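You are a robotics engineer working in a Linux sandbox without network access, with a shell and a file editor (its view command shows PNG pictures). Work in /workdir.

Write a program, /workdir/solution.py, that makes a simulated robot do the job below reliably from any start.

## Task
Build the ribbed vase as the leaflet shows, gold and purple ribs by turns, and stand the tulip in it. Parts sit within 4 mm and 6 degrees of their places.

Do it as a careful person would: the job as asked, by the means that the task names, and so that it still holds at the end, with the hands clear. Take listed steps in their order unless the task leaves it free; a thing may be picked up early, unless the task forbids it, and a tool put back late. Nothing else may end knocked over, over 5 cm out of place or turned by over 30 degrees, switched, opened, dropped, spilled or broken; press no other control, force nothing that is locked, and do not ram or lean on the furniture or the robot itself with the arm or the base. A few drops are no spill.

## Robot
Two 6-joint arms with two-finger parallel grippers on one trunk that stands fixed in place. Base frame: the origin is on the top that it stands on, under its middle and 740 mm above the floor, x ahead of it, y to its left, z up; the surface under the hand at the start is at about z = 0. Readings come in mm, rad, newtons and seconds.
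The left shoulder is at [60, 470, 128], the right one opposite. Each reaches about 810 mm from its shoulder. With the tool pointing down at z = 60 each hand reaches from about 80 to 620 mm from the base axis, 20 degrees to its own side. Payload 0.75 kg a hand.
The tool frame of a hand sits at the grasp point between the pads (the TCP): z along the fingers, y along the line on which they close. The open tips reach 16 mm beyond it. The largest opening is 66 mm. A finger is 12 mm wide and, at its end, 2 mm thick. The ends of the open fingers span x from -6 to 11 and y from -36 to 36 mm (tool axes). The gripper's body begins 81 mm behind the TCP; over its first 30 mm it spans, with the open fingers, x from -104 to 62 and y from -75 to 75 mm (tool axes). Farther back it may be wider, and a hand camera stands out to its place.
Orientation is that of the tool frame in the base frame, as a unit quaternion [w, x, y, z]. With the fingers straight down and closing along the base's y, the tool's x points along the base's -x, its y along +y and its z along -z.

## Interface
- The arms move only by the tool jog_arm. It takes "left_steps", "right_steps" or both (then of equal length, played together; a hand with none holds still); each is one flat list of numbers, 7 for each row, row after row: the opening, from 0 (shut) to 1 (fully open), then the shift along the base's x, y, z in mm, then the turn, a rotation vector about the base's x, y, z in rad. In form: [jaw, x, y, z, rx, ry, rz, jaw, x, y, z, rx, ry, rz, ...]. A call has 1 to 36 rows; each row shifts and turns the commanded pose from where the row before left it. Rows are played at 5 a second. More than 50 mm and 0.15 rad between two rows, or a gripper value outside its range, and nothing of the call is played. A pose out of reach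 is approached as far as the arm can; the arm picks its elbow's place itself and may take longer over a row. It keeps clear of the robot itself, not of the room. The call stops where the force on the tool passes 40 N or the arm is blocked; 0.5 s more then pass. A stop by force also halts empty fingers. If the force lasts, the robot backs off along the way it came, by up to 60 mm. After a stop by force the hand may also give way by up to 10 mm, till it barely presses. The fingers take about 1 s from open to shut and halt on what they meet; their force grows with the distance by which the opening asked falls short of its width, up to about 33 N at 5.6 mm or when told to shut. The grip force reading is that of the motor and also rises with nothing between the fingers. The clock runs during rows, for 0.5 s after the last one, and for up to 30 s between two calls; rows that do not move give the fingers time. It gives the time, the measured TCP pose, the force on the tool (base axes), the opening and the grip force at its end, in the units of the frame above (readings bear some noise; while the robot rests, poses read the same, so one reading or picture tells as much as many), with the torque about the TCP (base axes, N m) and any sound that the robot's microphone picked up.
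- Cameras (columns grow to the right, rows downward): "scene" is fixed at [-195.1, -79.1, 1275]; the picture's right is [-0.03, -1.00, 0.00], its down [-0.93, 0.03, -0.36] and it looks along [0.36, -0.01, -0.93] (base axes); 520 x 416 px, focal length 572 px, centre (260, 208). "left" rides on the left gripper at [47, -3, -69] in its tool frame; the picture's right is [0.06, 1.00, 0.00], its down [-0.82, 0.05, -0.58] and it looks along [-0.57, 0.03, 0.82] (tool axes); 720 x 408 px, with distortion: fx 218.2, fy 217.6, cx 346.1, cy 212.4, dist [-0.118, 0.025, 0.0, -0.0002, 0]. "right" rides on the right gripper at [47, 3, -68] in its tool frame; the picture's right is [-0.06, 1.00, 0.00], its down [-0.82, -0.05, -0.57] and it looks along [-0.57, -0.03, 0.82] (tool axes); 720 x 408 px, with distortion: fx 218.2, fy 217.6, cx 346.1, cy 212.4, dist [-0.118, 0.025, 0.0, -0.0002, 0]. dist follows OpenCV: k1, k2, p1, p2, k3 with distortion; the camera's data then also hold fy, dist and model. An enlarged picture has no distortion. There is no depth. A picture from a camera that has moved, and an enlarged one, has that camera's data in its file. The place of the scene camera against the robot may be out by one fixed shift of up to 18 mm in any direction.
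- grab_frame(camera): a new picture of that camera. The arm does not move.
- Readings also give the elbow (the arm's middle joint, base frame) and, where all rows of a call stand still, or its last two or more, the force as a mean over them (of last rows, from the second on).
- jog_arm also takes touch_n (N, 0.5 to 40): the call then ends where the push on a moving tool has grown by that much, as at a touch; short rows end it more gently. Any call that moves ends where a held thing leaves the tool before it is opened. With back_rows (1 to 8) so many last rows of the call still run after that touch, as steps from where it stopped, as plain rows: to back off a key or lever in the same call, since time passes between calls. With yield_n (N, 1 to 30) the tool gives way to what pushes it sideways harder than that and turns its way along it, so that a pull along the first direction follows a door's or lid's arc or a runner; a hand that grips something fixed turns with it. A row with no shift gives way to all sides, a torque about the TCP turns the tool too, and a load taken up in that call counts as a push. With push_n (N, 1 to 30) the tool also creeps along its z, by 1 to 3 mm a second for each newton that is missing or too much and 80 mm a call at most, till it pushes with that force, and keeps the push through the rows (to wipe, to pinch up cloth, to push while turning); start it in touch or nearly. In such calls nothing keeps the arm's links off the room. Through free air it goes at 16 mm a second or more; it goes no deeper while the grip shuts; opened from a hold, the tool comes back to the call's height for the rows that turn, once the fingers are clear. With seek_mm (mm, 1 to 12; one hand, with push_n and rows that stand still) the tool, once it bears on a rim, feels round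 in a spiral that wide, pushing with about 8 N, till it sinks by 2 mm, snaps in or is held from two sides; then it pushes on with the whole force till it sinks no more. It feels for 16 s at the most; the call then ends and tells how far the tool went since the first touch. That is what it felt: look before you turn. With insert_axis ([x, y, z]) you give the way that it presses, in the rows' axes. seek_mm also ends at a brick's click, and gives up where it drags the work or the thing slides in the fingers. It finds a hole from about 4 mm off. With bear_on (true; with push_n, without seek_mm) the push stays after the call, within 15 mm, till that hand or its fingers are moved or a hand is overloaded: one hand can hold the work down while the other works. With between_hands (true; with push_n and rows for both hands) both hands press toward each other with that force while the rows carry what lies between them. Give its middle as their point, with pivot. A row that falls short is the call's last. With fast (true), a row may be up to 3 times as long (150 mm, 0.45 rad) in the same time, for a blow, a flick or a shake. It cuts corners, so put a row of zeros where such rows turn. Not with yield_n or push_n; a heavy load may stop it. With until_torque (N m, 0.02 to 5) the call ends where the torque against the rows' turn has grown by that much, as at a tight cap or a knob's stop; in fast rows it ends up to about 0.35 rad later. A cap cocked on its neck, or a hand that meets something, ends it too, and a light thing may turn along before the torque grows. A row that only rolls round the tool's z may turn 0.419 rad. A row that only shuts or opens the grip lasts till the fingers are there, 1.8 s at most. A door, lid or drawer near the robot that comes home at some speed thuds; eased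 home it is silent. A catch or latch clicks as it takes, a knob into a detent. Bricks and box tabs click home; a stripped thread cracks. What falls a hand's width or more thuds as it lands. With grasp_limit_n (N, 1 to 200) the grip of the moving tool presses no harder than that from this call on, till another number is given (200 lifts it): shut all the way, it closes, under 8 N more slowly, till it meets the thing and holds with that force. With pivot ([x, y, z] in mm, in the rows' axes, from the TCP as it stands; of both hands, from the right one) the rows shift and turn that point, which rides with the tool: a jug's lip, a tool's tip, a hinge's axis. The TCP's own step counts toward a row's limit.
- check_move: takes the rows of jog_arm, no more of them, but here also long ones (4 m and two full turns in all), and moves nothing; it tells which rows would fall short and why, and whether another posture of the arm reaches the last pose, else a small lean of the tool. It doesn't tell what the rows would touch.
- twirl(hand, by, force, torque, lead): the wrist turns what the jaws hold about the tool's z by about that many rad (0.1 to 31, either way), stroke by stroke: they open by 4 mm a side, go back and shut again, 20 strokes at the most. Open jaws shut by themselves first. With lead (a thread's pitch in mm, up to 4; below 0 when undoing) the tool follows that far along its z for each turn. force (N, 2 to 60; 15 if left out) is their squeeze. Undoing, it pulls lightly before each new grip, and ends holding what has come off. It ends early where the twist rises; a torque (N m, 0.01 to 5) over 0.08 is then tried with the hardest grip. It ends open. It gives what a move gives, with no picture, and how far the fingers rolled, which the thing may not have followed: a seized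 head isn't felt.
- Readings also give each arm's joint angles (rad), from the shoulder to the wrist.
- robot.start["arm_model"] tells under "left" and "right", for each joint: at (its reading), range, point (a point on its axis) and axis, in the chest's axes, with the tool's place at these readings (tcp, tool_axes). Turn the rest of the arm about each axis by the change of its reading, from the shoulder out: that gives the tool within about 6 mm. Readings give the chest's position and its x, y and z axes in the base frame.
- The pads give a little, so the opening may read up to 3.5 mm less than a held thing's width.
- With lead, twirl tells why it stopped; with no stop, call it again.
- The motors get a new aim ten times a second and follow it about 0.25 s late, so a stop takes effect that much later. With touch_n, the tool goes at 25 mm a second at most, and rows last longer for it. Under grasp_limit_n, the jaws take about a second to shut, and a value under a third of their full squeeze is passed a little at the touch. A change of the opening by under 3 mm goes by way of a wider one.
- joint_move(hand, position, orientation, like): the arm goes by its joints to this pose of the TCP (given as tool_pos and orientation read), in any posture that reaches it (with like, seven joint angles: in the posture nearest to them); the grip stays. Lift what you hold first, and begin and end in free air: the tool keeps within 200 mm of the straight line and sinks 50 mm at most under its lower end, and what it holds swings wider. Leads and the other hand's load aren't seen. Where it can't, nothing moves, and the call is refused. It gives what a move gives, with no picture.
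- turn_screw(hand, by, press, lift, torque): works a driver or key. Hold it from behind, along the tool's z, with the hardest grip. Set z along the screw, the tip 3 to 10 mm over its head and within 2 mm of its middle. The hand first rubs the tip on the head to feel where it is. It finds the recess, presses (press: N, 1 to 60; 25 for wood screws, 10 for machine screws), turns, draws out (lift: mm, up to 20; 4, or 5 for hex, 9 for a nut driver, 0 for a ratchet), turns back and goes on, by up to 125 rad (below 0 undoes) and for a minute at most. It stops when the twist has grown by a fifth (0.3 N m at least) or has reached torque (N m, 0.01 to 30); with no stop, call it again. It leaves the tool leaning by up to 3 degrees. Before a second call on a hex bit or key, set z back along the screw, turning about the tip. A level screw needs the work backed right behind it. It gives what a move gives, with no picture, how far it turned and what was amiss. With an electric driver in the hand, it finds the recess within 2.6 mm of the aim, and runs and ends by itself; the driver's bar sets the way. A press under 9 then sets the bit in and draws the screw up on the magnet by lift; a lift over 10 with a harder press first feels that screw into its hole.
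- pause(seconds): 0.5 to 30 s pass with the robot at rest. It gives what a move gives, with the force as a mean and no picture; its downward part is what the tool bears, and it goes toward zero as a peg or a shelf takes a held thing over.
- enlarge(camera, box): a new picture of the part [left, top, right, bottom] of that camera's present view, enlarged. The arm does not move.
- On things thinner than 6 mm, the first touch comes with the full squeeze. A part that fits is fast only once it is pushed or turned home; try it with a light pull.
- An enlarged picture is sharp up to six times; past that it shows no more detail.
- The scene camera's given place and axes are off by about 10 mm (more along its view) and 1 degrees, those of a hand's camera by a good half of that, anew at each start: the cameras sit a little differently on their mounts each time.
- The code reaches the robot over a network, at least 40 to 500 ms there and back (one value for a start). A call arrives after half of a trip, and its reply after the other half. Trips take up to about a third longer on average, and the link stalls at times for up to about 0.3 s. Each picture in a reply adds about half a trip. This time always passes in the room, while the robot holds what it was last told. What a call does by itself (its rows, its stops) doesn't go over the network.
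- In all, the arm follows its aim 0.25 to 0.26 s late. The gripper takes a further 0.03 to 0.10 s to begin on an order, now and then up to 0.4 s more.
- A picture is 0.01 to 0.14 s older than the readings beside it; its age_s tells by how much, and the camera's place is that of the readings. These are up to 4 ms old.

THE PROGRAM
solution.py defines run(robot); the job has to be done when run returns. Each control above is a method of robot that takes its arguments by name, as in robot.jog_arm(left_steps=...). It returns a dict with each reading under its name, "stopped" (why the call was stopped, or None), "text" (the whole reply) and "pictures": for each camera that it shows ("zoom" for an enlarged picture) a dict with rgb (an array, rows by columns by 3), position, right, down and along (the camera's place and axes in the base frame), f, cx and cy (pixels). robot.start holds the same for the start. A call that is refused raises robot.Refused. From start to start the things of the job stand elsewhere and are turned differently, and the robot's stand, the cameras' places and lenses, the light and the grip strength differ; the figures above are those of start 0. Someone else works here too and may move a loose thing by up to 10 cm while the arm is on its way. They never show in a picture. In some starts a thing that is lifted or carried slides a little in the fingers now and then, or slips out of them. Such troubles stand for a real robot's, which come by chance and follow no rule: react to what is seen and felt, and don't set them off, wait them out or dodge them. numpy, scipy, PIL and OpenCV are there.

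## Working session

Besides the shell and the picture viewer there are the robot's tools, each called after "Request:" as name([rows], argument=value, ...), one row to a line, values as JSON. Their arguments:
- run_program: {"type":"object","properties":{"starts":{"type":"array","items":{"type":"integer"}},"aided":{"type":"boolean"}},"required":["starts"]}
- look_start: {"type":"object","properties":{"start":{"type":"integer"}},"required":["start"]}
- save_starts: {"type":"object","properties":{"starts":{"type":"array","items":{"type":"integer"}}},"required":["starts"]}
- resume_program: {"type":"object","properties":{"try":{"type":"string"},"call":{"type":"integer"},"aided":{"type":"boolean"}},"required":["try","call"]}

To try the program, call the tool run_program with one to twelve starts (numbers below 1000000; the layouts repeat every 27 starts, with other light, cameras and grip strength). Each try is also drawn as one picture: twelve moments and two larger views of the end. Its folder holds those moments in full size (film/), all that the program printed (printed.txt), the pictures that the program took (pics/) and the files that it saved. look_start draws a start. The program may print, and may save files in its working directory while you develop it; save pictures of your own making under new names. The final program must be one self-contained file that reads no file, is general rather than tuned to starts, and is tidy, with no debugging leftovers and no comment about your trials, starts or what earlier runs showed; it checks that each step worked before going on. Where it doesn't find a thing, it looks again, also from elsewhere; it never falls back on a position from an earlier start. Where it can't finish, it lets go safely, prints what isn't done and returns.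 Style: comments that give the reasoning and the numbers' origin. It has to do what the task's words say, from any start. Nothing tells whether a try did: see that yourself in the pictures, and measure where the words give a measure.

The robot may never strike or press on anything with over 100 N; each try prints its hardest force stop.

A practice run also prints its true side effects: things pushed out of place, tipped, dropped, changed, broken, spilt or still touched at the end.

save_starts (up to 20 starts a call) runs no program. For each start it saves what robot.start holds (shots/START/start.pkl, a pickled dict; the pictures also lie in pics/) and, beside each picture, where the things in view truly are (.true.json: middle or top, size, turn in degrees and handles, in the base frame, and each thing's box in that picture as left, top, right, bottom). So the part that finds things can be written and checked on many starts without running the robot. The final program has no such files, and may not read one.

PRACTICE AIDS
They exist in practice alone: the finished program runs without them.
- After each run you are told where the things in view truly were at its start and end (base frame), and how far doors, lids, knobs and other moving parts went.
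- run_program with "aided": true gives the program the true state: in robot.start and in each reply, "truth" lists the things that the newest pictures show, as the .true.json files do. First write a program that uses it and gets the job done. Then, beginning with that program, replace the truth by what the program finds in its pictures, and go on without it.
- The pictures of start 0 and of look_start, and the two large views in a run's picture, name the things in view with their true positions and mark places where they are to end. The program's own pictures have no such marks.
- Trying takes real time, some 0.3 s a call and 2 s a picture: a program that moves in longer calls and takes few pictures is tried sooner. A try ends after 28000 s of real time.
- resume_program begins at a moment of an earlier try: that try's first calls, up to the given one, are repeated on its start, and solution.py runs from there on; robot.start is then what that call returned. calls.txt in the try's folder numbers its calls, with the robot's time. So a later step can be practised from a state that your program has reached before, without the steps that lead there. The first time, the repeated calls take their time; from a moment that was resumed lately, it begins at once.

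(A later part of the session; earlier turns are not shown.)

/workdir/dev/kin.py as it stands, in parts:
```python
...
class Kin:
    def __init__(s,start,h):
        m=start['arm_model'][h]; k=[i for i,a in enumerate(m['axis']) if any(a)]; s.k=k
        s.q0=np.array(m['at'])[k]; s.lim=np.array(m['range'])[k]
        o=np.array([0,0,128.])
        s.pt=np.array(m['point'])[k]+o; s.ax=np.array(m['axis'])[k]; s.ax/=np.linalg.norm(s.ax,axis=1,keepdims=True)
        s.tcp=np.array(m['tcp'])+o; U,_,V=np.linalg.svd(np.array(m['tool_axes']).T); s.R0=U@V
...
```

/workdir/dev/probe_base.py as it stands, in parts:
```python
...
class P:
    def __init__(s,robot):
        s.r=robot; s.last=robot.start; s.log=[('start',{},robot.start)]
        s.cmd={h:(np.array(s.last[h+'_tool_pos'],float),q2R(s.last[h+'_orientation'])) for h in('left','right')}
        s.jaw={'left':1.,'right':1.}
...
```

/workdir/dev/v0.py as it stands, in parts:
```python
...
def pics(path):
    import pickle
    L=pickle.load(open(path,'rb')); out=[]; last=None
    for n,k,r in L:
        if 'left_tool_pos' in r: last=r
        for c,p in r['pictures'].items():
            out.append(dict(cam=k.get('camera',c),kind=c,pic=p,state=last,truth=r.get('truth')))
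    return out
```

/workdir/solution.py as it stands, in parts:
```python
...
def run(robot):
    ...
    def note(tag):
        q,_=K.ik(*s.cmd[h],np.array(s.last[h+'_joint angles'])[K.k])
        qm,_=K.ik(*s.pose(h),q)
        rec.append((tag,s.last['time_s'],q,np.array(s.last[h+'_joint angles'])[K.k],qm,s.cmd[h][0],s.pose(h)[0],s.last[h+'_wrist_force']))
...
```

View /tmp/a.png

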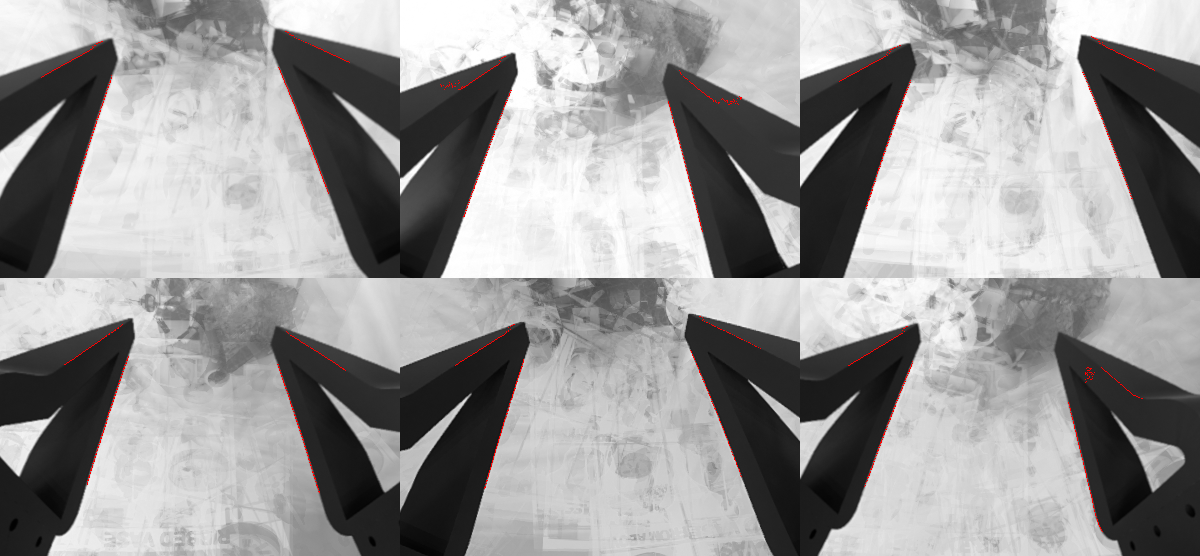

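```bash
mkdir -p /workdir/src; cd /workdir; cat > src/a_base.py <<'E'
"""Build the ribbed vase and stand the tulip in it."""
import itertools
import math

import cv2
import numpy as np
from scipy import ndimage as ndi
from scipy.optimize import least_squares
from scipy.spatial.transform import Rotation

BOARD_Z = 8.0
BOARD_BOX = (-115.0, 165.0, -320.0, 320.0)
PITCH = 20.0
GRID_ORIGIN = np.array([5.0, 0.0])
FOOT_R, FOOT_TOP = 64.0, 30.0
EX, EY, EZ = np.eye(3)
DOWN = np.diag([-1.0, 1.0, -1.0])


class Trouble(Exception):
    """A step that cannot be finished."""


# ---------------------------------------------------------------- geometry

def vec(*parts):
    return np.hstack(parts).astype(float)


def unit(a):
    return a / np.maximum(np.linalg.norm(a, axis=-1, keepdims=True), 1e-12)


def norm(a):
    return float(np.linalg.norm(a))


def turn(w):
    return cv2.Rodrigues(np.asarray(w, float))[0]


def rotvec(R):
    return Rotation.from_matrix(R).as_rotvec()


def about(axis, degrees):
    return turn(axis * math.radians(degrees))


def heading(degrees):
    return vec(math.cos(math.radians(degrees)), math.sin(math.radians(degrees)), 0)


def wrap(angle, period=2 * math.pi):
    return (angle + period / 2) % period - period / 2


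class Pose:
    """A rigid frame: its origin p and its axes, the columns of R."""

    def __init__(self, p=(0, 0, 0), R=np.eye(3)):
        self.p, self.R = np.array(p, float), np.array(R, float)

    def __matmul__(self, other):
        return Pose(self.p + self.R @ other.p, self.R @ other.R)

    def __call__(self, points):
        return np.asarray(points, float) @ self.R.T + self.p

    def inv(self):
        return Pose(-self.R.T @ self.p, self.R.T)

    def shifted(self, *d):
        return Pose(self.p + vec(*d), self.R)

    def nudged(self, step):
        """Shifted by step[:3] and turned about its own origin by step[3:]."""
        return Pose(self.p + step[:3], turn(step[3:]) @ self.R)

    def to(self, other):
        """The step that nudges this frame onto the other."""
        return vec(other.p - self.p, rotvec(other.R @ self.R.T))


# ----------------------------------------------------------------- cameras

class View:
    """A picture, its lens, and the pose from which it was taken."""

    def __init__(self, pic):
        self.rgb = np.asarray(pic["rgb"])
        self.size = np.array(self.rgb.shape[1::-1])
        self.f = vec(pic["f"], pic.get("fy", pic["f"]))
        # The given centre counts from the pixels' edges, arrays from their middles.
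        self.centre = vec(pic["cx"], pic["cy"]) - 0.5
        self.dist = np.zeros(4) if pic.get("dist") is None else np.array(pic["dist"])[:4]
        u, _, vt = np.linalg.svd(np.array([pic["right"], pic["down"], pic["along"]], float).T)
        self.read = Pose(pic["position"], u @ vt)
        self.pose = self.read
        self.tool = None

    def _distort(self, xy):
        k1, k2, p1, p2 = self.dist
        x, y = xy[..., 0], xy[..., 1]
        r2 = x * x + y * y
        gain = 1 + k1 * r2 + k2 * r2 * r2
        return np.stack([x * gain + 2 * p1 * x * y + p2 * (r2 + 2 * x * x),
                         y * gain + 2 * p2 * x * y + p1 * (r2 + 2 * y * y)], -1)

    def pixels(self, points, pose=None):
        c = (pose or self.pose).inv()(points)
        return self._distort(c[..., :2] / np.maximum(c[..., 2:], 1.0)) * self.f + self.centre

    def sights(self, uv):
        """Unit lines of sight through these pixels, in the camera's own axes."""
        seen = (np.asarray(uv, float) - self.centre) / self.f
        xy = seen.copy()
        for _ in range(12):
            xy += 0.8 * (seen - self._distort(xy))
        return unit(np.concatenate([xy, np.ones_like(xy[..., :1])], -1))

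    def rays(self, uv):
        return self.sights(uv) @ self.pose.R.T

    def on_level(self, uv, z):
        rays = self.rays(uv)
        return self.pose.p + rays * ((z - self.pose.p[2]) / np.minimum(rays[..., 2:], -1e-3))

    def shows(self, uv, margin=2):
        return np.all((uv >= margin) & (uv <= self.size - 1 - margin), -1)

    def log_colours(self, blur):
        """Logarithms turn the light's strength and cast into mere offsets."""
        return np.log(cv2.GaussianBlur(self.rgb.astype(np.float32), (0, 0), blur) + 6)


def sample(image, uv):
    """Bilinear values of an image at pixel places of any shape."""
    flat = np.clip(uv.reshape(-1, 2), -1e4, 1e4)[:, ::-1].T
    if image.ndim == 2:
        return ndi.map_coordinates(image, flat, order=1, mode="nearest").reshape(uv.shape[:-1])
    return np.stack([sample(image[..., c], uv) for c in range(image.shape[2])], -1)


# ------------------------------------------- the camera's place over the mat

def mat_mask(view):
    """The pixels that have the mat's teal, judged against this picture's own teal."""
    g = view.log_colours(1.0)
    green, blue, light = g[..., 1] - g[..., 0], g[..., 2] - g[..., 1], g.mean(2)
    seed = (green > 0.12) & (abs(blue) < 0.3) & (light > 3.1) & (light < 5.0)
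    if seed.sum() < 300:
        return np.zeros(seed.shape, bool)
    green0 = np.percentile(green[seed], 65)
    seed &= green > 0.7 * green0
    blue0, light0 = np.median(blue[seed]), np.median(light[seed])
    return ((green > 0.55 * green0) & (abs(blue - blue0) < 0.14)
            & (light > light0 - 0.9) & (light < light0 + 0.6))


def grid_points(view, mat, sigma):
    """Points on the mat's pale lines: pixel places, directions and weights."""
    g = np.log(view.rgb.astype(np.float32).mean(2) + 6)
    gx, gy, xx, xy, yy = (ndi.gaussian_filter(g, sigma, order=o)
                          for o in ((0, 1), (1, 0), (0, 2), (1, 1), (2, 0)))
    spread = np.hypot((xx - yy) / 2, xy)
    across, along = (xx + yy) / 2 - spread, (xx + yy) / 2 + spread
    angle = 0.5 * np.arctan2(-2 * xy, yy - xx)
    nx, ny = np.cos(angle), np.sin(angle)
    crest = -(gx * nx + gy * ny) / np.minimum(across, -1e-9)
    dx, dy, strength = crest * nx, crest * ny, -across * sigma ** 2
    ok = (ndi.binary_erosion(mat, iterations=int(2 * sigma + 0.5)) & (abs(dx) <= 0.5) & (abs(dy) <= 0.5)
          & (abs(along) < 0.5 * abs(across)) & (strength > 0.006))
    # Grain makes crests too, but only a line's neighbours share its direction.
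    w = np.where(ok, strength, 0)
    c2, s2, total = (ndi.gaussian_filter(w * k, 2 * sigma) for k in (np.cos(2 * angle), np.sin(2 * angle), 1))
    smooth = 0.5 * np.arctan2(s2, c2)
    ok &= (np.hypot(c2, s2) > 0.6 * total) & (np.cos(2 * (smooth - angle)) > 0.6)
    rows, cols = np.nonzero(ok)
    best = np.argsort(-strength[ok])[:5000]
    uv = np.stack([cols + dx[ok], rows + dy[ok]], 1)[best]
    tangent = np.stack([-np.sin(smooth[ok]), np.cos(smooth[ok])], 1)[best]
    weight = strength[ok][best]
    return uv, tangent, np.minimum(weight / np.percentile(weight, 70), 1) if len(weight) else weight


def square_to_grid(R, sights, normals, weight):
    """Turn the camera till the lines run along the board's axes, wherever they lie.

    Gives the new axes, which coordinate each point's line fixes, and which points agree."""
    index = np.arange(len(sights))
    for width in (0.2, 0.15, 0.1, 0.07, 0.05, 0.04, 0.04):
        n = normals @ R.T
        scale = np.sqrt(np.maximum(1 - (sights @ R.T)[:, :2] ** 2, 0.05))
        axis = np.argmin(abs(n[:, :2] / scale), 1)
        miss = (n[:, :2] / scale)[index, axis]
        J = np.cross(n, np.eye(3)[axis]) / scale[index, axis][:, None]
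        Jw = J.T * (weight / (1 + (miss / width) ** 2) ** 2)
        R = turn(-np.linalg.solve(Jw @ J + 0.3 * np.eye(3), Jw @ miss)) @ R
    return R, 1 - axis, (abs(miss) < 0.2) & ((sights @ R.T)[:, 2] < -0.25)


def fit_grid(pose, sights, coord, weight, apart, focal):
    """Pull the points onto their nearest lines, on a patch that grows from one spot."""
    index = np.arange(len(sights))
    for width, reach in ((2, 50), (1.5, 60), (1.5, 80), (1, 110), (1, 150), (1, 220),
                         (1, 400), (0.7, 2000), (0.5, 2000), (0.5, 2000)):
        rays = sights @ pose.R.T
        length = (pose.p[2] - BOARD_Z) / np.maximum(-rays[:, 2], 0.05)
        off = wrap(pose.p[coord] + rays[index, coord] * length - GRID_ORIGIN[coord], PITCH)
        slope = np.eye(3)[coord]
        slope[:, 2] = rays[index, coord] / np.maximum(-rays[:, 2], 0.05)
        per_mm = focal / (length * np.linalg.norm(slope, axis=1))
        miss = off * per_mm
        J = np.hstack([slope, np.cross(rays * length[:, None], slope)]) * per_mm[:, None]
        Jw = J.T * (weight / (1 + (miss / width) ** 2) ** 2 * (PITCH * per_mm > 4) * (apart < reach))
        info = Jw @ J
        pose = pose.nudged(-np.linalg.solve(info + np.diag([1e-2] * 3 + [3e3] * 3), Jw @ miss))
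    return float(weight @ (abs(miss) < 0.5) / weight.sum()), pose, info


def misplaced_teal(view, mat, pose, shifts):
    """For each shift of the camera, the share of teal that would lie where no mat can show."""
    rows, cols = np.nonzero(ndi.binary_erosion(mat, iterations=2)[::3, ::3])
    step = max(1, len(rows) // 2500)
    rays = view.sights(3.0 * np.stack([cols, rows], 1)[::step]) @ pose.R.T
    rays = rays[rays[:, 2] < -0.15]
    eye = (pose.p + shifts)[:, None]
    low, high = (eye[..., :2] + rays[:, :2] * ((z - eye[..., 2:]) / rays[:, 2:]) for z in (BOARD_Z, FOOT_TOP))
    x, y = low[..., 0], low[..., 1]
    x0, x1, y0, y1 = BOARD_BOX
    wrong = (x < x0 - 2) | (x > x1 + 2) | (y < y0 - 2) | (y > y1 + 2)
    wrong |= (abs(x + 30) < 17) & (abs(abs(y) - 190) < 66)
    wrong |= ((abs(x - 100) < 18) & (abs(y - 150) < 18)) | ((abs(x - 95) < 15) & (abs(y + 140) < 15))
    wrong |= np.minimum(np.hypot(x, y), np.linalg.norm(high, axis=-1)) < FOOT_R - 2
    return wrong.mean(1)


def locate_camera(view, guess, cells):
    """The camera's true pose over the mat and that pose's covariance, or None.

    The grid gives the pose but for whole squares; `cells` is how many squares the guess
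    may be out, which the outlines of the mat and of the things on it then settle."""
    mat = mat_mask(view)
    height = guess.p[2] - BOARD_Z
    sigma = float(np.clip(0.4 * view.f[0] / max(height, 50), 1, 3))
    uv, tangent, weight = grid_points(view, mat, sigma)
    if len(uv) < 150:
        return None
    sights = view.sights(uv)
    R, coord, keep = square_to_grid(guess.R, sights, unit(np.cross(sights, view.sights(uv + tangent))), weight)
    if min((keep & (coord == 0)).sum(), (keep & (coord == 1)).sum()) < 50:
        return None
    sights, coord, weight = sights[keep], coord[keep], weight[keep]
    rays = sights @ R.T
    flat = rays[:, :2] / -rays[:, 2:]
    own = flat[np.arange(len(flat)), coord]
    spots = flat[::max(1, len(flat) // 40)]
    near = np.exp(-((spots[:, None] - flat) ** 2).sum(2) * (height / 70) ** 2) * weight * rays[:, 2] ** 2
    order = np.argsort(-np.minimum(near[:, coord == 0].sum(1), near[:, coord == 1].sum(1)))
    best = (0.0, None, None)
    for spot in order[:25:5]:
        # Round one spot, the lines' spacing gives the height and their phase the place.
        heights = height + np.arange(-30.0, 31.0)
        waves = np.exp(2j * np.pi / PITCH * np.outer(heights, own)) * near[spot]
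        sums = np.stack([waves[:, coord == k].sum(1) for k in (0, 1)], 1)
        k = np.argmax(abs(sums).sum(1))
        xy = guess.p[:2] + wrap(GRID_ORIGIN - np.angle(sums[k]) * PITCH / (2 * np.pi) - guess.p[:2], PITCH)
        apart = np.linalg.norm(flat - spots[spot], axis=1) * height
        fit = fit_grid(Pose(vec(xy, heights[k] + BOARD_Z), R), sights, coord, weight, apart, view.f[0] / sigma)
        best = max(best, fit, key=lambda f: f[0])
        if best[0] > 0.85:
            break
    share, pose, info = best
    if share < 0.75:
        return None
    pose = pose.shifted(np.round((guess.p - pose.p)[:2] / PITCH) * PITCH, 0)
    if cells:
        span = range(-cells, cells + 1)
        shifts = PITCH * np.array([(i, j, 0) for i in span for j in span])
        wrong = misplaced_teal(view, mat, pose, shifts)
        first, second = np.argsort(wrong)[:2]
        if wrong[second] - wrong[first] < 0.008:
            return None
        pose = pose.shifted(shifts[first])
    # Neighbouring points share their errors, so each counts as good to 0.6 px only.
    return pose, 0.36 * np.linalg.inv(info + 1e-6 * np.eye(6))
E
cat > src/b_arm.py <<'E'


# -------------------------------------------------------------------- arms

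# Two straight edges of an open finger's outline, as the hand camera sees it (tool axes,
# mirrored in y for the other finger): the finger's back, then the far edge of its pad.
FINGER_EDGES = np.array([[[6.5, 36.5, 14.5], [4.3, 53.0, -12.0]],
                         [[-5.5, 34.3, 5.5], [-20.4, 38.9, -30.0]]])
MAX_GAP = 66.0


def finger_edge_points(views, mount):
    """Lines of sight to points on the fingers' edges, each with its edge's two ends."""
    # The fingers are dark in every picture, while what lies behind them is bright in some.
    image = np.log(cv2.GaussianBlur(np.max([v.rgb.max(2) for v in views], 0).astype(np.float32), (0, 0), 0.8) + 10)
    view = views[0]
    ends = np.repeat(np.concatenate([FINGER_EDGES, FINGER_EDGES * [1, -1, 1]]), 12, 0)
    points = ends[:, 0] + np.tile(np.linspace(0, 1, 12), 4)[:, None] * (ends[:, 1] - ends[:, 0])
    outward = unit(np.diff(view.pixels(ends, mount), axis=1)[:, 0])[:, ::-1] * [1, -1]
    outward *= np.repeat([1, -1, -1, 1], 12)[:, None]
    span = np.arange(-12.0, 12.1, 1.0)
    shifts = np.array(list(itertools.product(span, span, span[::2])))
    uv = view.pixels(points - shifts[:, None], mount)
    contrast = np.minimum(sample(image, uv + 2.5 * outward) - sample(image, uv - 2.5 * outward), 1.0)
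    k = np.argmax(contrast.mean(1))
    steps = np.arange(-3.5, 3.6, 0.25)
    rise = np.maximum(np.diff(np.exp(sample(image, uv[k][:, None] + steps[:, None] * outward[:, None])), axis=1), 0) ** 2
    found = uv[k] + (rise @ (steps[1:] - 0.125) / (rise.sum(1) + 1e-9))[:, None] * outward
    good = contrast[k] > 0.35
    return (view.sights(found[good]), ends[good]) if good.mean() > 0.7 else None


class Arm:
    """One arm: its kinematics, the errors of its readings, and its motion.

    "Read" poses are those of the robot's readings, in the base frame. All others are true
    poses in the board's frame."""

    # The error model and how far each part may be out: the base's place and turn on the
    # board, five joints' zero points, their bending under the hand's weight, the camera's seat.
    SPREAD = vec([300, 300, 1.5, 0.1], [0.015, 0.015, 0.05, 0.05, 0.05], [0.002, 0.003, 0.008, 0.008, 0.008],
                 [5, 5, 5], [0.008] * 3)

    def __init__(self, link, side):
        self.link, self.side = link, side
        self.sign = 1 if side == "right" else -1
        model = link.state["arm_model"][side]
        points, at = np.array(model["point"]) + link.state["chest position"], model["at"]
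        self.shoulder = points[1]
        upper = points[3] - points[1]
        self.lengths = norm(upper), norm(points[5] - points[3]), norm(np.subtract(model["tcp"], model["point"][5]))
        # Joints are counted here by the links' own directions; the upper arm is cranked.
        self.crank = math.atan2(norm(upper[:2]), upper[2]) - at[1]
        self.limits = np.sort([self._joints(r) for r in np.array(model["range"]).T], 0)
        self.limits[0, 2] = 0.3
        self.command = self.read_pose()
        self.jaw = 1.0
        self.errors = np.zeros(len(self.SPREAD))
        self.fixes, self.finger_points = [], None
        self.mounts = [self.command.inv() @ View(link.state["pictures"][side]).read]
        self.read_mount = self.mounts[0]

    # ---- readings

    def reading(self, name):
        return self.link.state[self.side + "_" + name]

    def read_pose(self):
        w, x, y, z = self.reading("orientation")
        return Pose(self.reading("tool_pos"), Rotation.from_quat([x, y, z, w]).as_matrix())

    def _joints(self, r):
        return vec(self.sign * r[0], r[1] + self.crank, r[3] - self.crank, self.sign * r[4], r[5], self.sign * r[6])

    def joints(self, read=None):
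        """The joint angles; the pose is read more finely than they are."""
        coarse = self._joints(self.reading("joint angles"))
        fine = self.inverse(read or self.read_pose(), coarse)
        return coarse if fine is None or abs(fine - coarse).max() > 0.02 else fine

    def pose(self):
        return self.true_pose(self.joints())

    def gap(self):
        return self.reading("finger_gap")

    # ---- kinematics

    def chain(self, q):
        """The tool's read pose, and a point on each joint's axis with that axis."""
        base = turn(EZ * q[0])
        fore = base @ turn(EY * (q[1] + q[2]))
        rolled = fore @ turn(EZ * q[3])
        R = rolled @ turn(EY * q[4]) @ turn(EZ * q[5])
        elbow = self.shoulder + base @ vec(math.sin(q[1]), 0, math.cos(q[1])) * self.lengths[0]
        wrist = elbow + fore[:, 2] * self.lengths[1]
        return (Pose(wrist + R[:, 2] * self.lengths[2], R),
                np.array([self.shoulder, self.shoulder, elbow, wrist, wrist, wrist]),
                np.array([EZ, base[:, 1], base[:, 1], fore[:, 2], rolled[:, 1], R[:, 2]]))

    def inverse(self, read, near=np.zeros(6)):
        """Elbow-up joint angles for a read pose, with the wrist as it is in `near`; or None."""
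        l1, l2, l3 = self.lengths
        w = read.p - l3 * read.R[:, 2] - self.shoulder
        cos_bend = (w @ w - l1 * l1 - l2 * l2) / (2 * l1 * l2)
        if abs(cos_bend) >= 1:
            return None
        swing, bend = math.atan2(w[1], w[0]), math.acos(cos_bend)
        lean = math.atan2(norm(w[:2]), w[2]) - math.atan2(l2 * math.sin(bend), l1 + l2 * cos_bend)
        M = (turn(EZ * swing) @ turn(EY * (lean + bend))).T @ read.R
        roll, pitch = math.atan2(M[1, 2], M[0, 2]), math.acos(np.clip(M[2, 2], -1, 1))
        twist = math.atan2(M[2, 1], -M[2, 0])
        if abs(wrap(roll - near[3])) > math.pi / 2:
            roll, pitch, twist = wrap(roll + math.pi), -pitch, wrap(twist + math.pi)
        return vec(swing, lean, bend, roll, pitch, twist)

    def _weight(self, q):
        """The pull of the hand's weight on each joint, as a lever in units of 100 mm."""
        tool, points, axes = self.chain(q)
        lever = tool((-15, 0, -110)) - points
        return (axes[:, 1] * lever[:, 0] - axes[:, 0] * lever[:, 1]) / 100

    def _joint_errors(self, q, errors):
        return vec(0, errors[4:9] + errors[9:14] * self._weight(q)[1:])

    def base(self, errors=None):
        errors = self.errors if errors is None else errors
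        return Pose(errors[:3], turn(EZ * errors[3]))

    def mount(self, errors=None):
        return self.read_mount.nudged((self.errors if errors is None else errors)[14:])

    def true_pose(self, q, errors=None):
        errors = self.errors if errors is None else errors
        return self.base(errors) @ self.chain(q + self._joint_errors(q, errors))[0]

    def solve(self, pose, near=np.zeros(6), margin=0.08):
        """The joint readings at which the tool truly has this pose; None if out of reach."""
        q = self.inverse(self.base().inv() @ pose, near)
        if q is None:
            return None
        q = q - self._joint_errors(q, self.errors)
        return q if np.all((q > self.limits[0] + margin) & (q < self.limits[1] - margin)) else None

    # ---- calibration

    def learn(self, q, camera, covariance):
        """Refit the error model with one more true pose of the camera."""
        # The model itself holds to about 0.2 mm and 0.03 degrees.
        root = np.linalg.cholesky(np.linalg.inv(covariance + np.diag([0.2 ** 2] * 3 + [0.0005 ** 2] * 3))).T
        if not self.fixes:
            self.errors[:2] += (camera.p - (self.true_pose(q) @ self.mount()).p)[:2]
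        self.fixes.append((q, self._weight(q), camera, root))
        self.refit()

    def refit(self):
        for _ in range(3):
            e = self.errors
            H, g = np.diag(self.SPREAD ** -2), -e * self.SPREAD ** -2
            base, mount = self.base(), self.mount()
            for q, weight, camera, root in self.fixes:
                tool, points, axes = self.chain(q + vec(0, e[4:9] + e[9:14] * weight[1:]))
                tool, points, axes = base @ tool, base(points), axes @ base.R.T
                seen = tool @ mount
                by_joint = np.hstack([np.cross(axes, seen.p - points), axes])[1:].T
                J = root @ np.column_stack([np.eye(6)[:, :3], vec(np.cross(EZ, seen.p - base.p), EZ), by_joint,
                                            by_joint * weight[1:], np.kron(np.eye(2), tool.R)])
                miss = root @ seen.to(camera)
                trust = 1 / math.sqrt(1 + miss @ miss / 12)
                H, g = H + trust * J.T @ J, g + trust * J.T @ miss
            if self.finger_points is not None:
                miss = self._finger_miss(e)
                J = np.stack([(self._finger_miss(e + 1e-4 * d) - miss) / 1e-4 for d in np.eye(len(e))[14:]], 1)
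                Jw = J.T / (1 + (miss / 0.4) ** 2)
                H[14:, 14:] += Jw @ J
                g[14:] -= Jw @ miss
            self.errors = e + np.linalg.solve(H, g)

    def _finger_miss(self, errors):
        """How far the finger edges' points lie off the model; a whole edge is good to about 1 px."""
        sights, ends = self.finger_points
        mount = self.mount(errors)
        normal = unit(np.cross(ends[:, 0] - mount.p, ends[:, 1] - mount.p))
        return (sights @ mount.R.T * normal).sum(1) * 70

    def look(self, box=None, cells=0):
        """Take a picture. Its pose comes from the mat's grid if that shows, else from the model."""
        if box is None:
            view = View(self.link.call("grab_frame", camera=self.side)["pictures"][self.side])
        else:
            view = View(self.link.call("enlarge", camera=self.side, box=box)["pictures"]["zoom"])
        return self.place_view(view, cells)

    def place_view(self, view, cells=0):
        if not self.finger_points and len(self.mounts) < 8:
            self.mounts.append(self.read_pose().inv() @ view.read)
            self.read_mount = self.mounts[0].nudged(np.mean([self.mounts[0].to(m) for m in self.mounts], 0))
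        q = self.joints(view.read @ self.read_mount.inv())
        guess = self.true_pose(q) @ self.mount()
        fix = locate_camera(view, guess, cells)
        view.fixed = fix is not None and (cells > 0 or norm(fix[0].p - guess.p) < 7)
        view.pose = guess
        if view.fixed:
            self.learn(q, *fix)
            # Where the grid says little, as along the line of sight, the model fills in.
            guess, loose = self.true_pose(q) @ self.mount(), np.diag([0.5 ** 2] * 3 + [0.002 ** 2] * 3)
            view.pose = guess.nudged(loose @ np.linalg.solve(loose + fix[1], guess.to(fix[0])))
        view.tool = view.pose @ self.mount().inv()
        return view

    # ---- motion

    def rows_to(self, reads, speed):
        """Rows that lead the command through these read poses at so many mm a row."""
        rows = []
        for read in reads:
            step = self.command.to(read)
            count = max(1, math.ceil(max(norm(step[:3]) / speed, norm(step[3:]) / min(0.14, speed / 200))))
            rows += [vec(self.jaw, step / count)] * count
            self.command = read
        return rows

    def play(self, rows, **options):
        """Play rows; gives why they were cut short, or None."""
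        for i in range(0, len(rows), 36):
            reply = self.link.call("jog_arm", **{self.side + "_steps": np.ravel(rows[i:i + 36]).tolist()}, **options)
            stopped = reply["stopped"] or ("out of reach" if "out of reach" in reply["text"] else None)
            if stopped:
                # A call that is cut short leaves the command about where the hand is.
                self.command = self.read_pose()
                return stopped
        return None

    def route(self, goals):
        """Joint angles along straight lines through these poses; the hand turns as its joints would."""
        q, path = self.joints(), []
        here = self.true_pose(q)
        for goal in goals:
            end = self.solve(goal, q * 0.5, 0.02)
            if end is None:
                raise Trouble("the %s hand cannot reach %s" % (self.side, np.round(goal.p)))
            count = max(1, math.ceil(max(norm(goal.p - here.p) / 35, abs(end - q).max() / 0.12)))
            start = q
            for t in np.arange(1, count + 1) / count:
                between = start + t * (end - start)
                level = norm(here.to(goal)[3:]) < 0.3
                R = here.nudged(t * here.to(goal)).R if level else self.true_pose(between).R
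                q = self.solve(Pose(here.p + t * (goal.p - here.p), R), between, 0.02)
                q = between if q is None or abs(q - between).max() > 1 else q
                path.append(q)
            here = goal
        return path

    def move(self, *goals, speed=40.0, **options):
        reads = [self.chain(q)[0] for q in self.route(goals)]
        return self.play(self.rows_to(reads, speed), **options)

    def set_jaw(self, gap, **options):
        self.jaw = float(np.clip(gap / MAX_GAP, 0, 1))
        return self.play([vec(self.jaw, np.zeros(6))] * 2, **options)

    def nudge(self, step, speed=10.0, **options):
        """Shift and turn the command by a step that is given in the board's frame."""
        R = self.base().R.T
        return self.play(self.rows_to([self.command.nudged(vec(R @ step[:3], R @ step[3:]))], speed), **options)

    def settle(self, goal, within=0.7, tries=6):
        """Friction leaves the tool short of its command: add what is missing till it is there."""
        for _ in range(tries):
            step = self.pose().to(goal)
            if norm(step[:3]) < within and norm(step[3:]) < within / 70:
                break
            self.nudge(step)
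        return norm(self.pose().to(goal)[:3])


class Link:
    """The robot, with its newest readings."""

    def __init__(self, robot):
        self.robot = robot
        self.state = dict(robot.start)

    def call(self, name, **arguments):
        reply = getattr(self.robot, name)(**arguments)
        self.state.update(reply)
        return reply
E
cat > dev/tail.py <<'E'


# ======================= development only
import pickle as _pickle
np.set_printoptions(precision=1, suppress=True, linewidth=200)
class _Rec:
    def __init__(s, robot):
        s._r = robot; s.start = robot.start; s.Refused = robot.Refused; s.log = [('start', {}, robot.start)]
    def __getattr__(s, name):
        def f(**k):
            r = getattr(s._r, name)(**k); s.log.append((name, k, r)); return r
        return f
_run = run
def run(robot):
    if getattr(robot, 'replay', False): return _run(robot)
    rec = _Rec(robot)
    try: _run(rec)
    finally:
        for n, k, r in rec.log:
            for p in r['pictures'].values():
                p['png'] = cv2.imencode('.png', p['rgb'])[1]
        _pickle.dump([(n, k, {**r, 'pictures': {c: {a: b for a, b in p.items() if a != 'rgb'} for c, p in r['pictures'].items()}}) for n, k, r in rec.log], open('log.pkl', 'wb'))
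E
cat > dev/replay.py <<'E'
import pickle, cv2, glob, numpy as np
def load(run):
    path=sorted(glob.glob(f'/workdir/runs/{run}*/log.pkl'))[-1]
    L=pickle.load(open(path,'rb'))
    for n,k,r in L:
        for p in r['pictures'].values():
            if 'png' in p: p['rgb']=cv2.imdecode(p.pop('png'),1)
    return L
class End(BaseException): pass
class Replay:
    replay=True
    class Refused(Exception): pass
    def __init__(s,run): s.L=load(run); s.start=s.L[0][2]; s.i=0
    def __getattr__(s,name):
        def f(**k):
            s.i+=1
            if s.i>=len(s.L) or s.L[s.i][0]!=name: raise End(f'{s.i} {name}')
            return s.L[s.i][2]
        return f
E
cat > /tmp/h.py <<'E'
import sys; sys.path.insert(0,'dev')
exec(open('src/a_base.py').read()+open('src/b_arm.py').read())
from replay import *; from mont import mont
import time
np.set_printoptions(precision=1,suppress=True,linewidth=220)
class Rb: pass
ims=[];S=[]
for run in ('006_start2','006_start6','006_start11'):
    L=load(run); rb=Rb(); rb.start=L[0][2]; link=Link(rb)
    A={h:Arm(link,h) for h in ('left','right')}; V={h:[] for h in A}; pe={h:[] for h in A}
    for h,a in A.items(): a.errors[:2]=[-250,60]; V[h].append(a.place_view(View(rb.start['pictures'][h]),8))
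    for n,k,r in L[1:]:
        link.state.update(r)
        if n=='grab_frame':
            h=k['camera']; a=A[h]; pred=a.pose(); v=a.place_view(View(r['pictures'][h]),1 if len(a.fixes)<8 else 0)
            pe[h].append(norm(pred.p-v.tool.p) if v.fixed else -1)
            if a.gap()>65: V[h].append(v)
    for h,a in A.items():
        m0=a.errors[14:17].copy(); fp=finger_edge_points(V[h][:9],a.read_mount); S.append((fp,a.mount()))
        a.finger_points=fp; f0=a._finger_miss(a.errors); a.refit()
        print(run,h,np.array(pe[h])[[0,4,5,6,7,8,9,10,12,14,16,18,20,22]],m0,a.errors[14:17],len(fp[0]),'miss px',(f0*3).std().round(2),(a._finger_miss(a.errors)*3).std().round(2))
def res(x):
    out=[]
    for i,((s,ends),m) in enumerate(S):
        E=x[:12].reshape(2,2,3).copy(); E[...,2]=FINGER_EDGES[...,2]
        e=E[(ends[:,0,0]<0).astype(int)]*np.stack([0*ends[:,0,0]+1,np.sign(ends[:,0,1]),0*ends[:,0,0]+1],1)[:,None]
        d=x[12+4*i:16+4*i]; mm=Pose([0,0,0],turn(EZ*d[3]/1000))@m.shifted(d[:3])
        out.append((s@mm.R.T*unit(np.cross(e[:,0]-mm.p,e[:,1]-mm.p))).sum(1)*218)
    return np.concatenate(out)
o=least_squares(lambda x:np.r_[res(x),x[12:]/np.tile([.5,.5,1.5,8],6),(x[:12]-FINGER_EDGES.ravel())/4],np.r_[FINGER_EDGES.ravel(),np.zeros(24)],loss='soft_l1')
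print(o.x[:12].reshape(4,3),o.x[12:].reshape(-1,4),res(o.x).std())
E
python3 /tmp/h.py
```

```text
006_start2 left [2.3 0.2 7.6 0.8 0.6 1.7 0.9 0.5 0.5 0.5 1.  0.4 0.5 0.5] [6.1 2.2 1.8] [6.1 2.  1.8] 36 miss px 3.76 3.75
006_start2 right [2.1 0.2 5.1 1.8 1.1 1.4 0.6 0.3 1.1 0.7 0.6 0.8 1.  1.7] [-4.3  0.8 -1.7] [-4.3  0.6 -1.6] 37 miss px 1.75 1.7
006_start6 left [ 4.   0.6 10.   1.1  0.7  0.5  1.5  1.   0.4  0.5  1.1  1.1  0.3  0.6] [ 3.5 -6.  -7.4] [ 3.5 -6.1 -7.4] 35 miss px 2.81 2.79
006_start6 right [9.2 0.2 4.8 1.2 1.  1.3 0.6 0.5 1.1 1.  0.5 1.  1.6 2.3] [-5.2  0.8  4.1] [-5.2  0.5  4.1] 40 miss px 1.35 1.28
006_start11 left [33.3  0.2 11.   4.   1.1  2.   1.   0.4  0.7  0.7  0.9  0.3  0.5  0.7] [ 7.2  4.5 -9.1] [ 7.1  4.4 -9.1] 36 miss px 3.33 3.32
006_start11 right [4.2 0.3 4.5 1.2 1.1 1.4 0.8 0.5 1.1 1.6 0.5 0.7 1.  1.7] [-2.5 -2.9  1. ] [-2.6 -3.2  1. ] 44 miss px 2.13 2.09
[[  8.2  37.   14.5]
 [  1.6  63.  -12. ]
 [ -5.1  34.3   5.5]
 [-18.1  37.9 -30. ]] [[-0.2  0.8 -3.2 -5.4]
 [ 0.2  0.5  1.3 -0.8]
 [-0.2  1.2 -1.8 -3.6]
 [ 0.6  1.1  1.1 -1.4]
 [-0.6  0.1 -1.9 -0. ]
 [ 0.2  1.   3.3  4.2]] 0.7687263775683665
```

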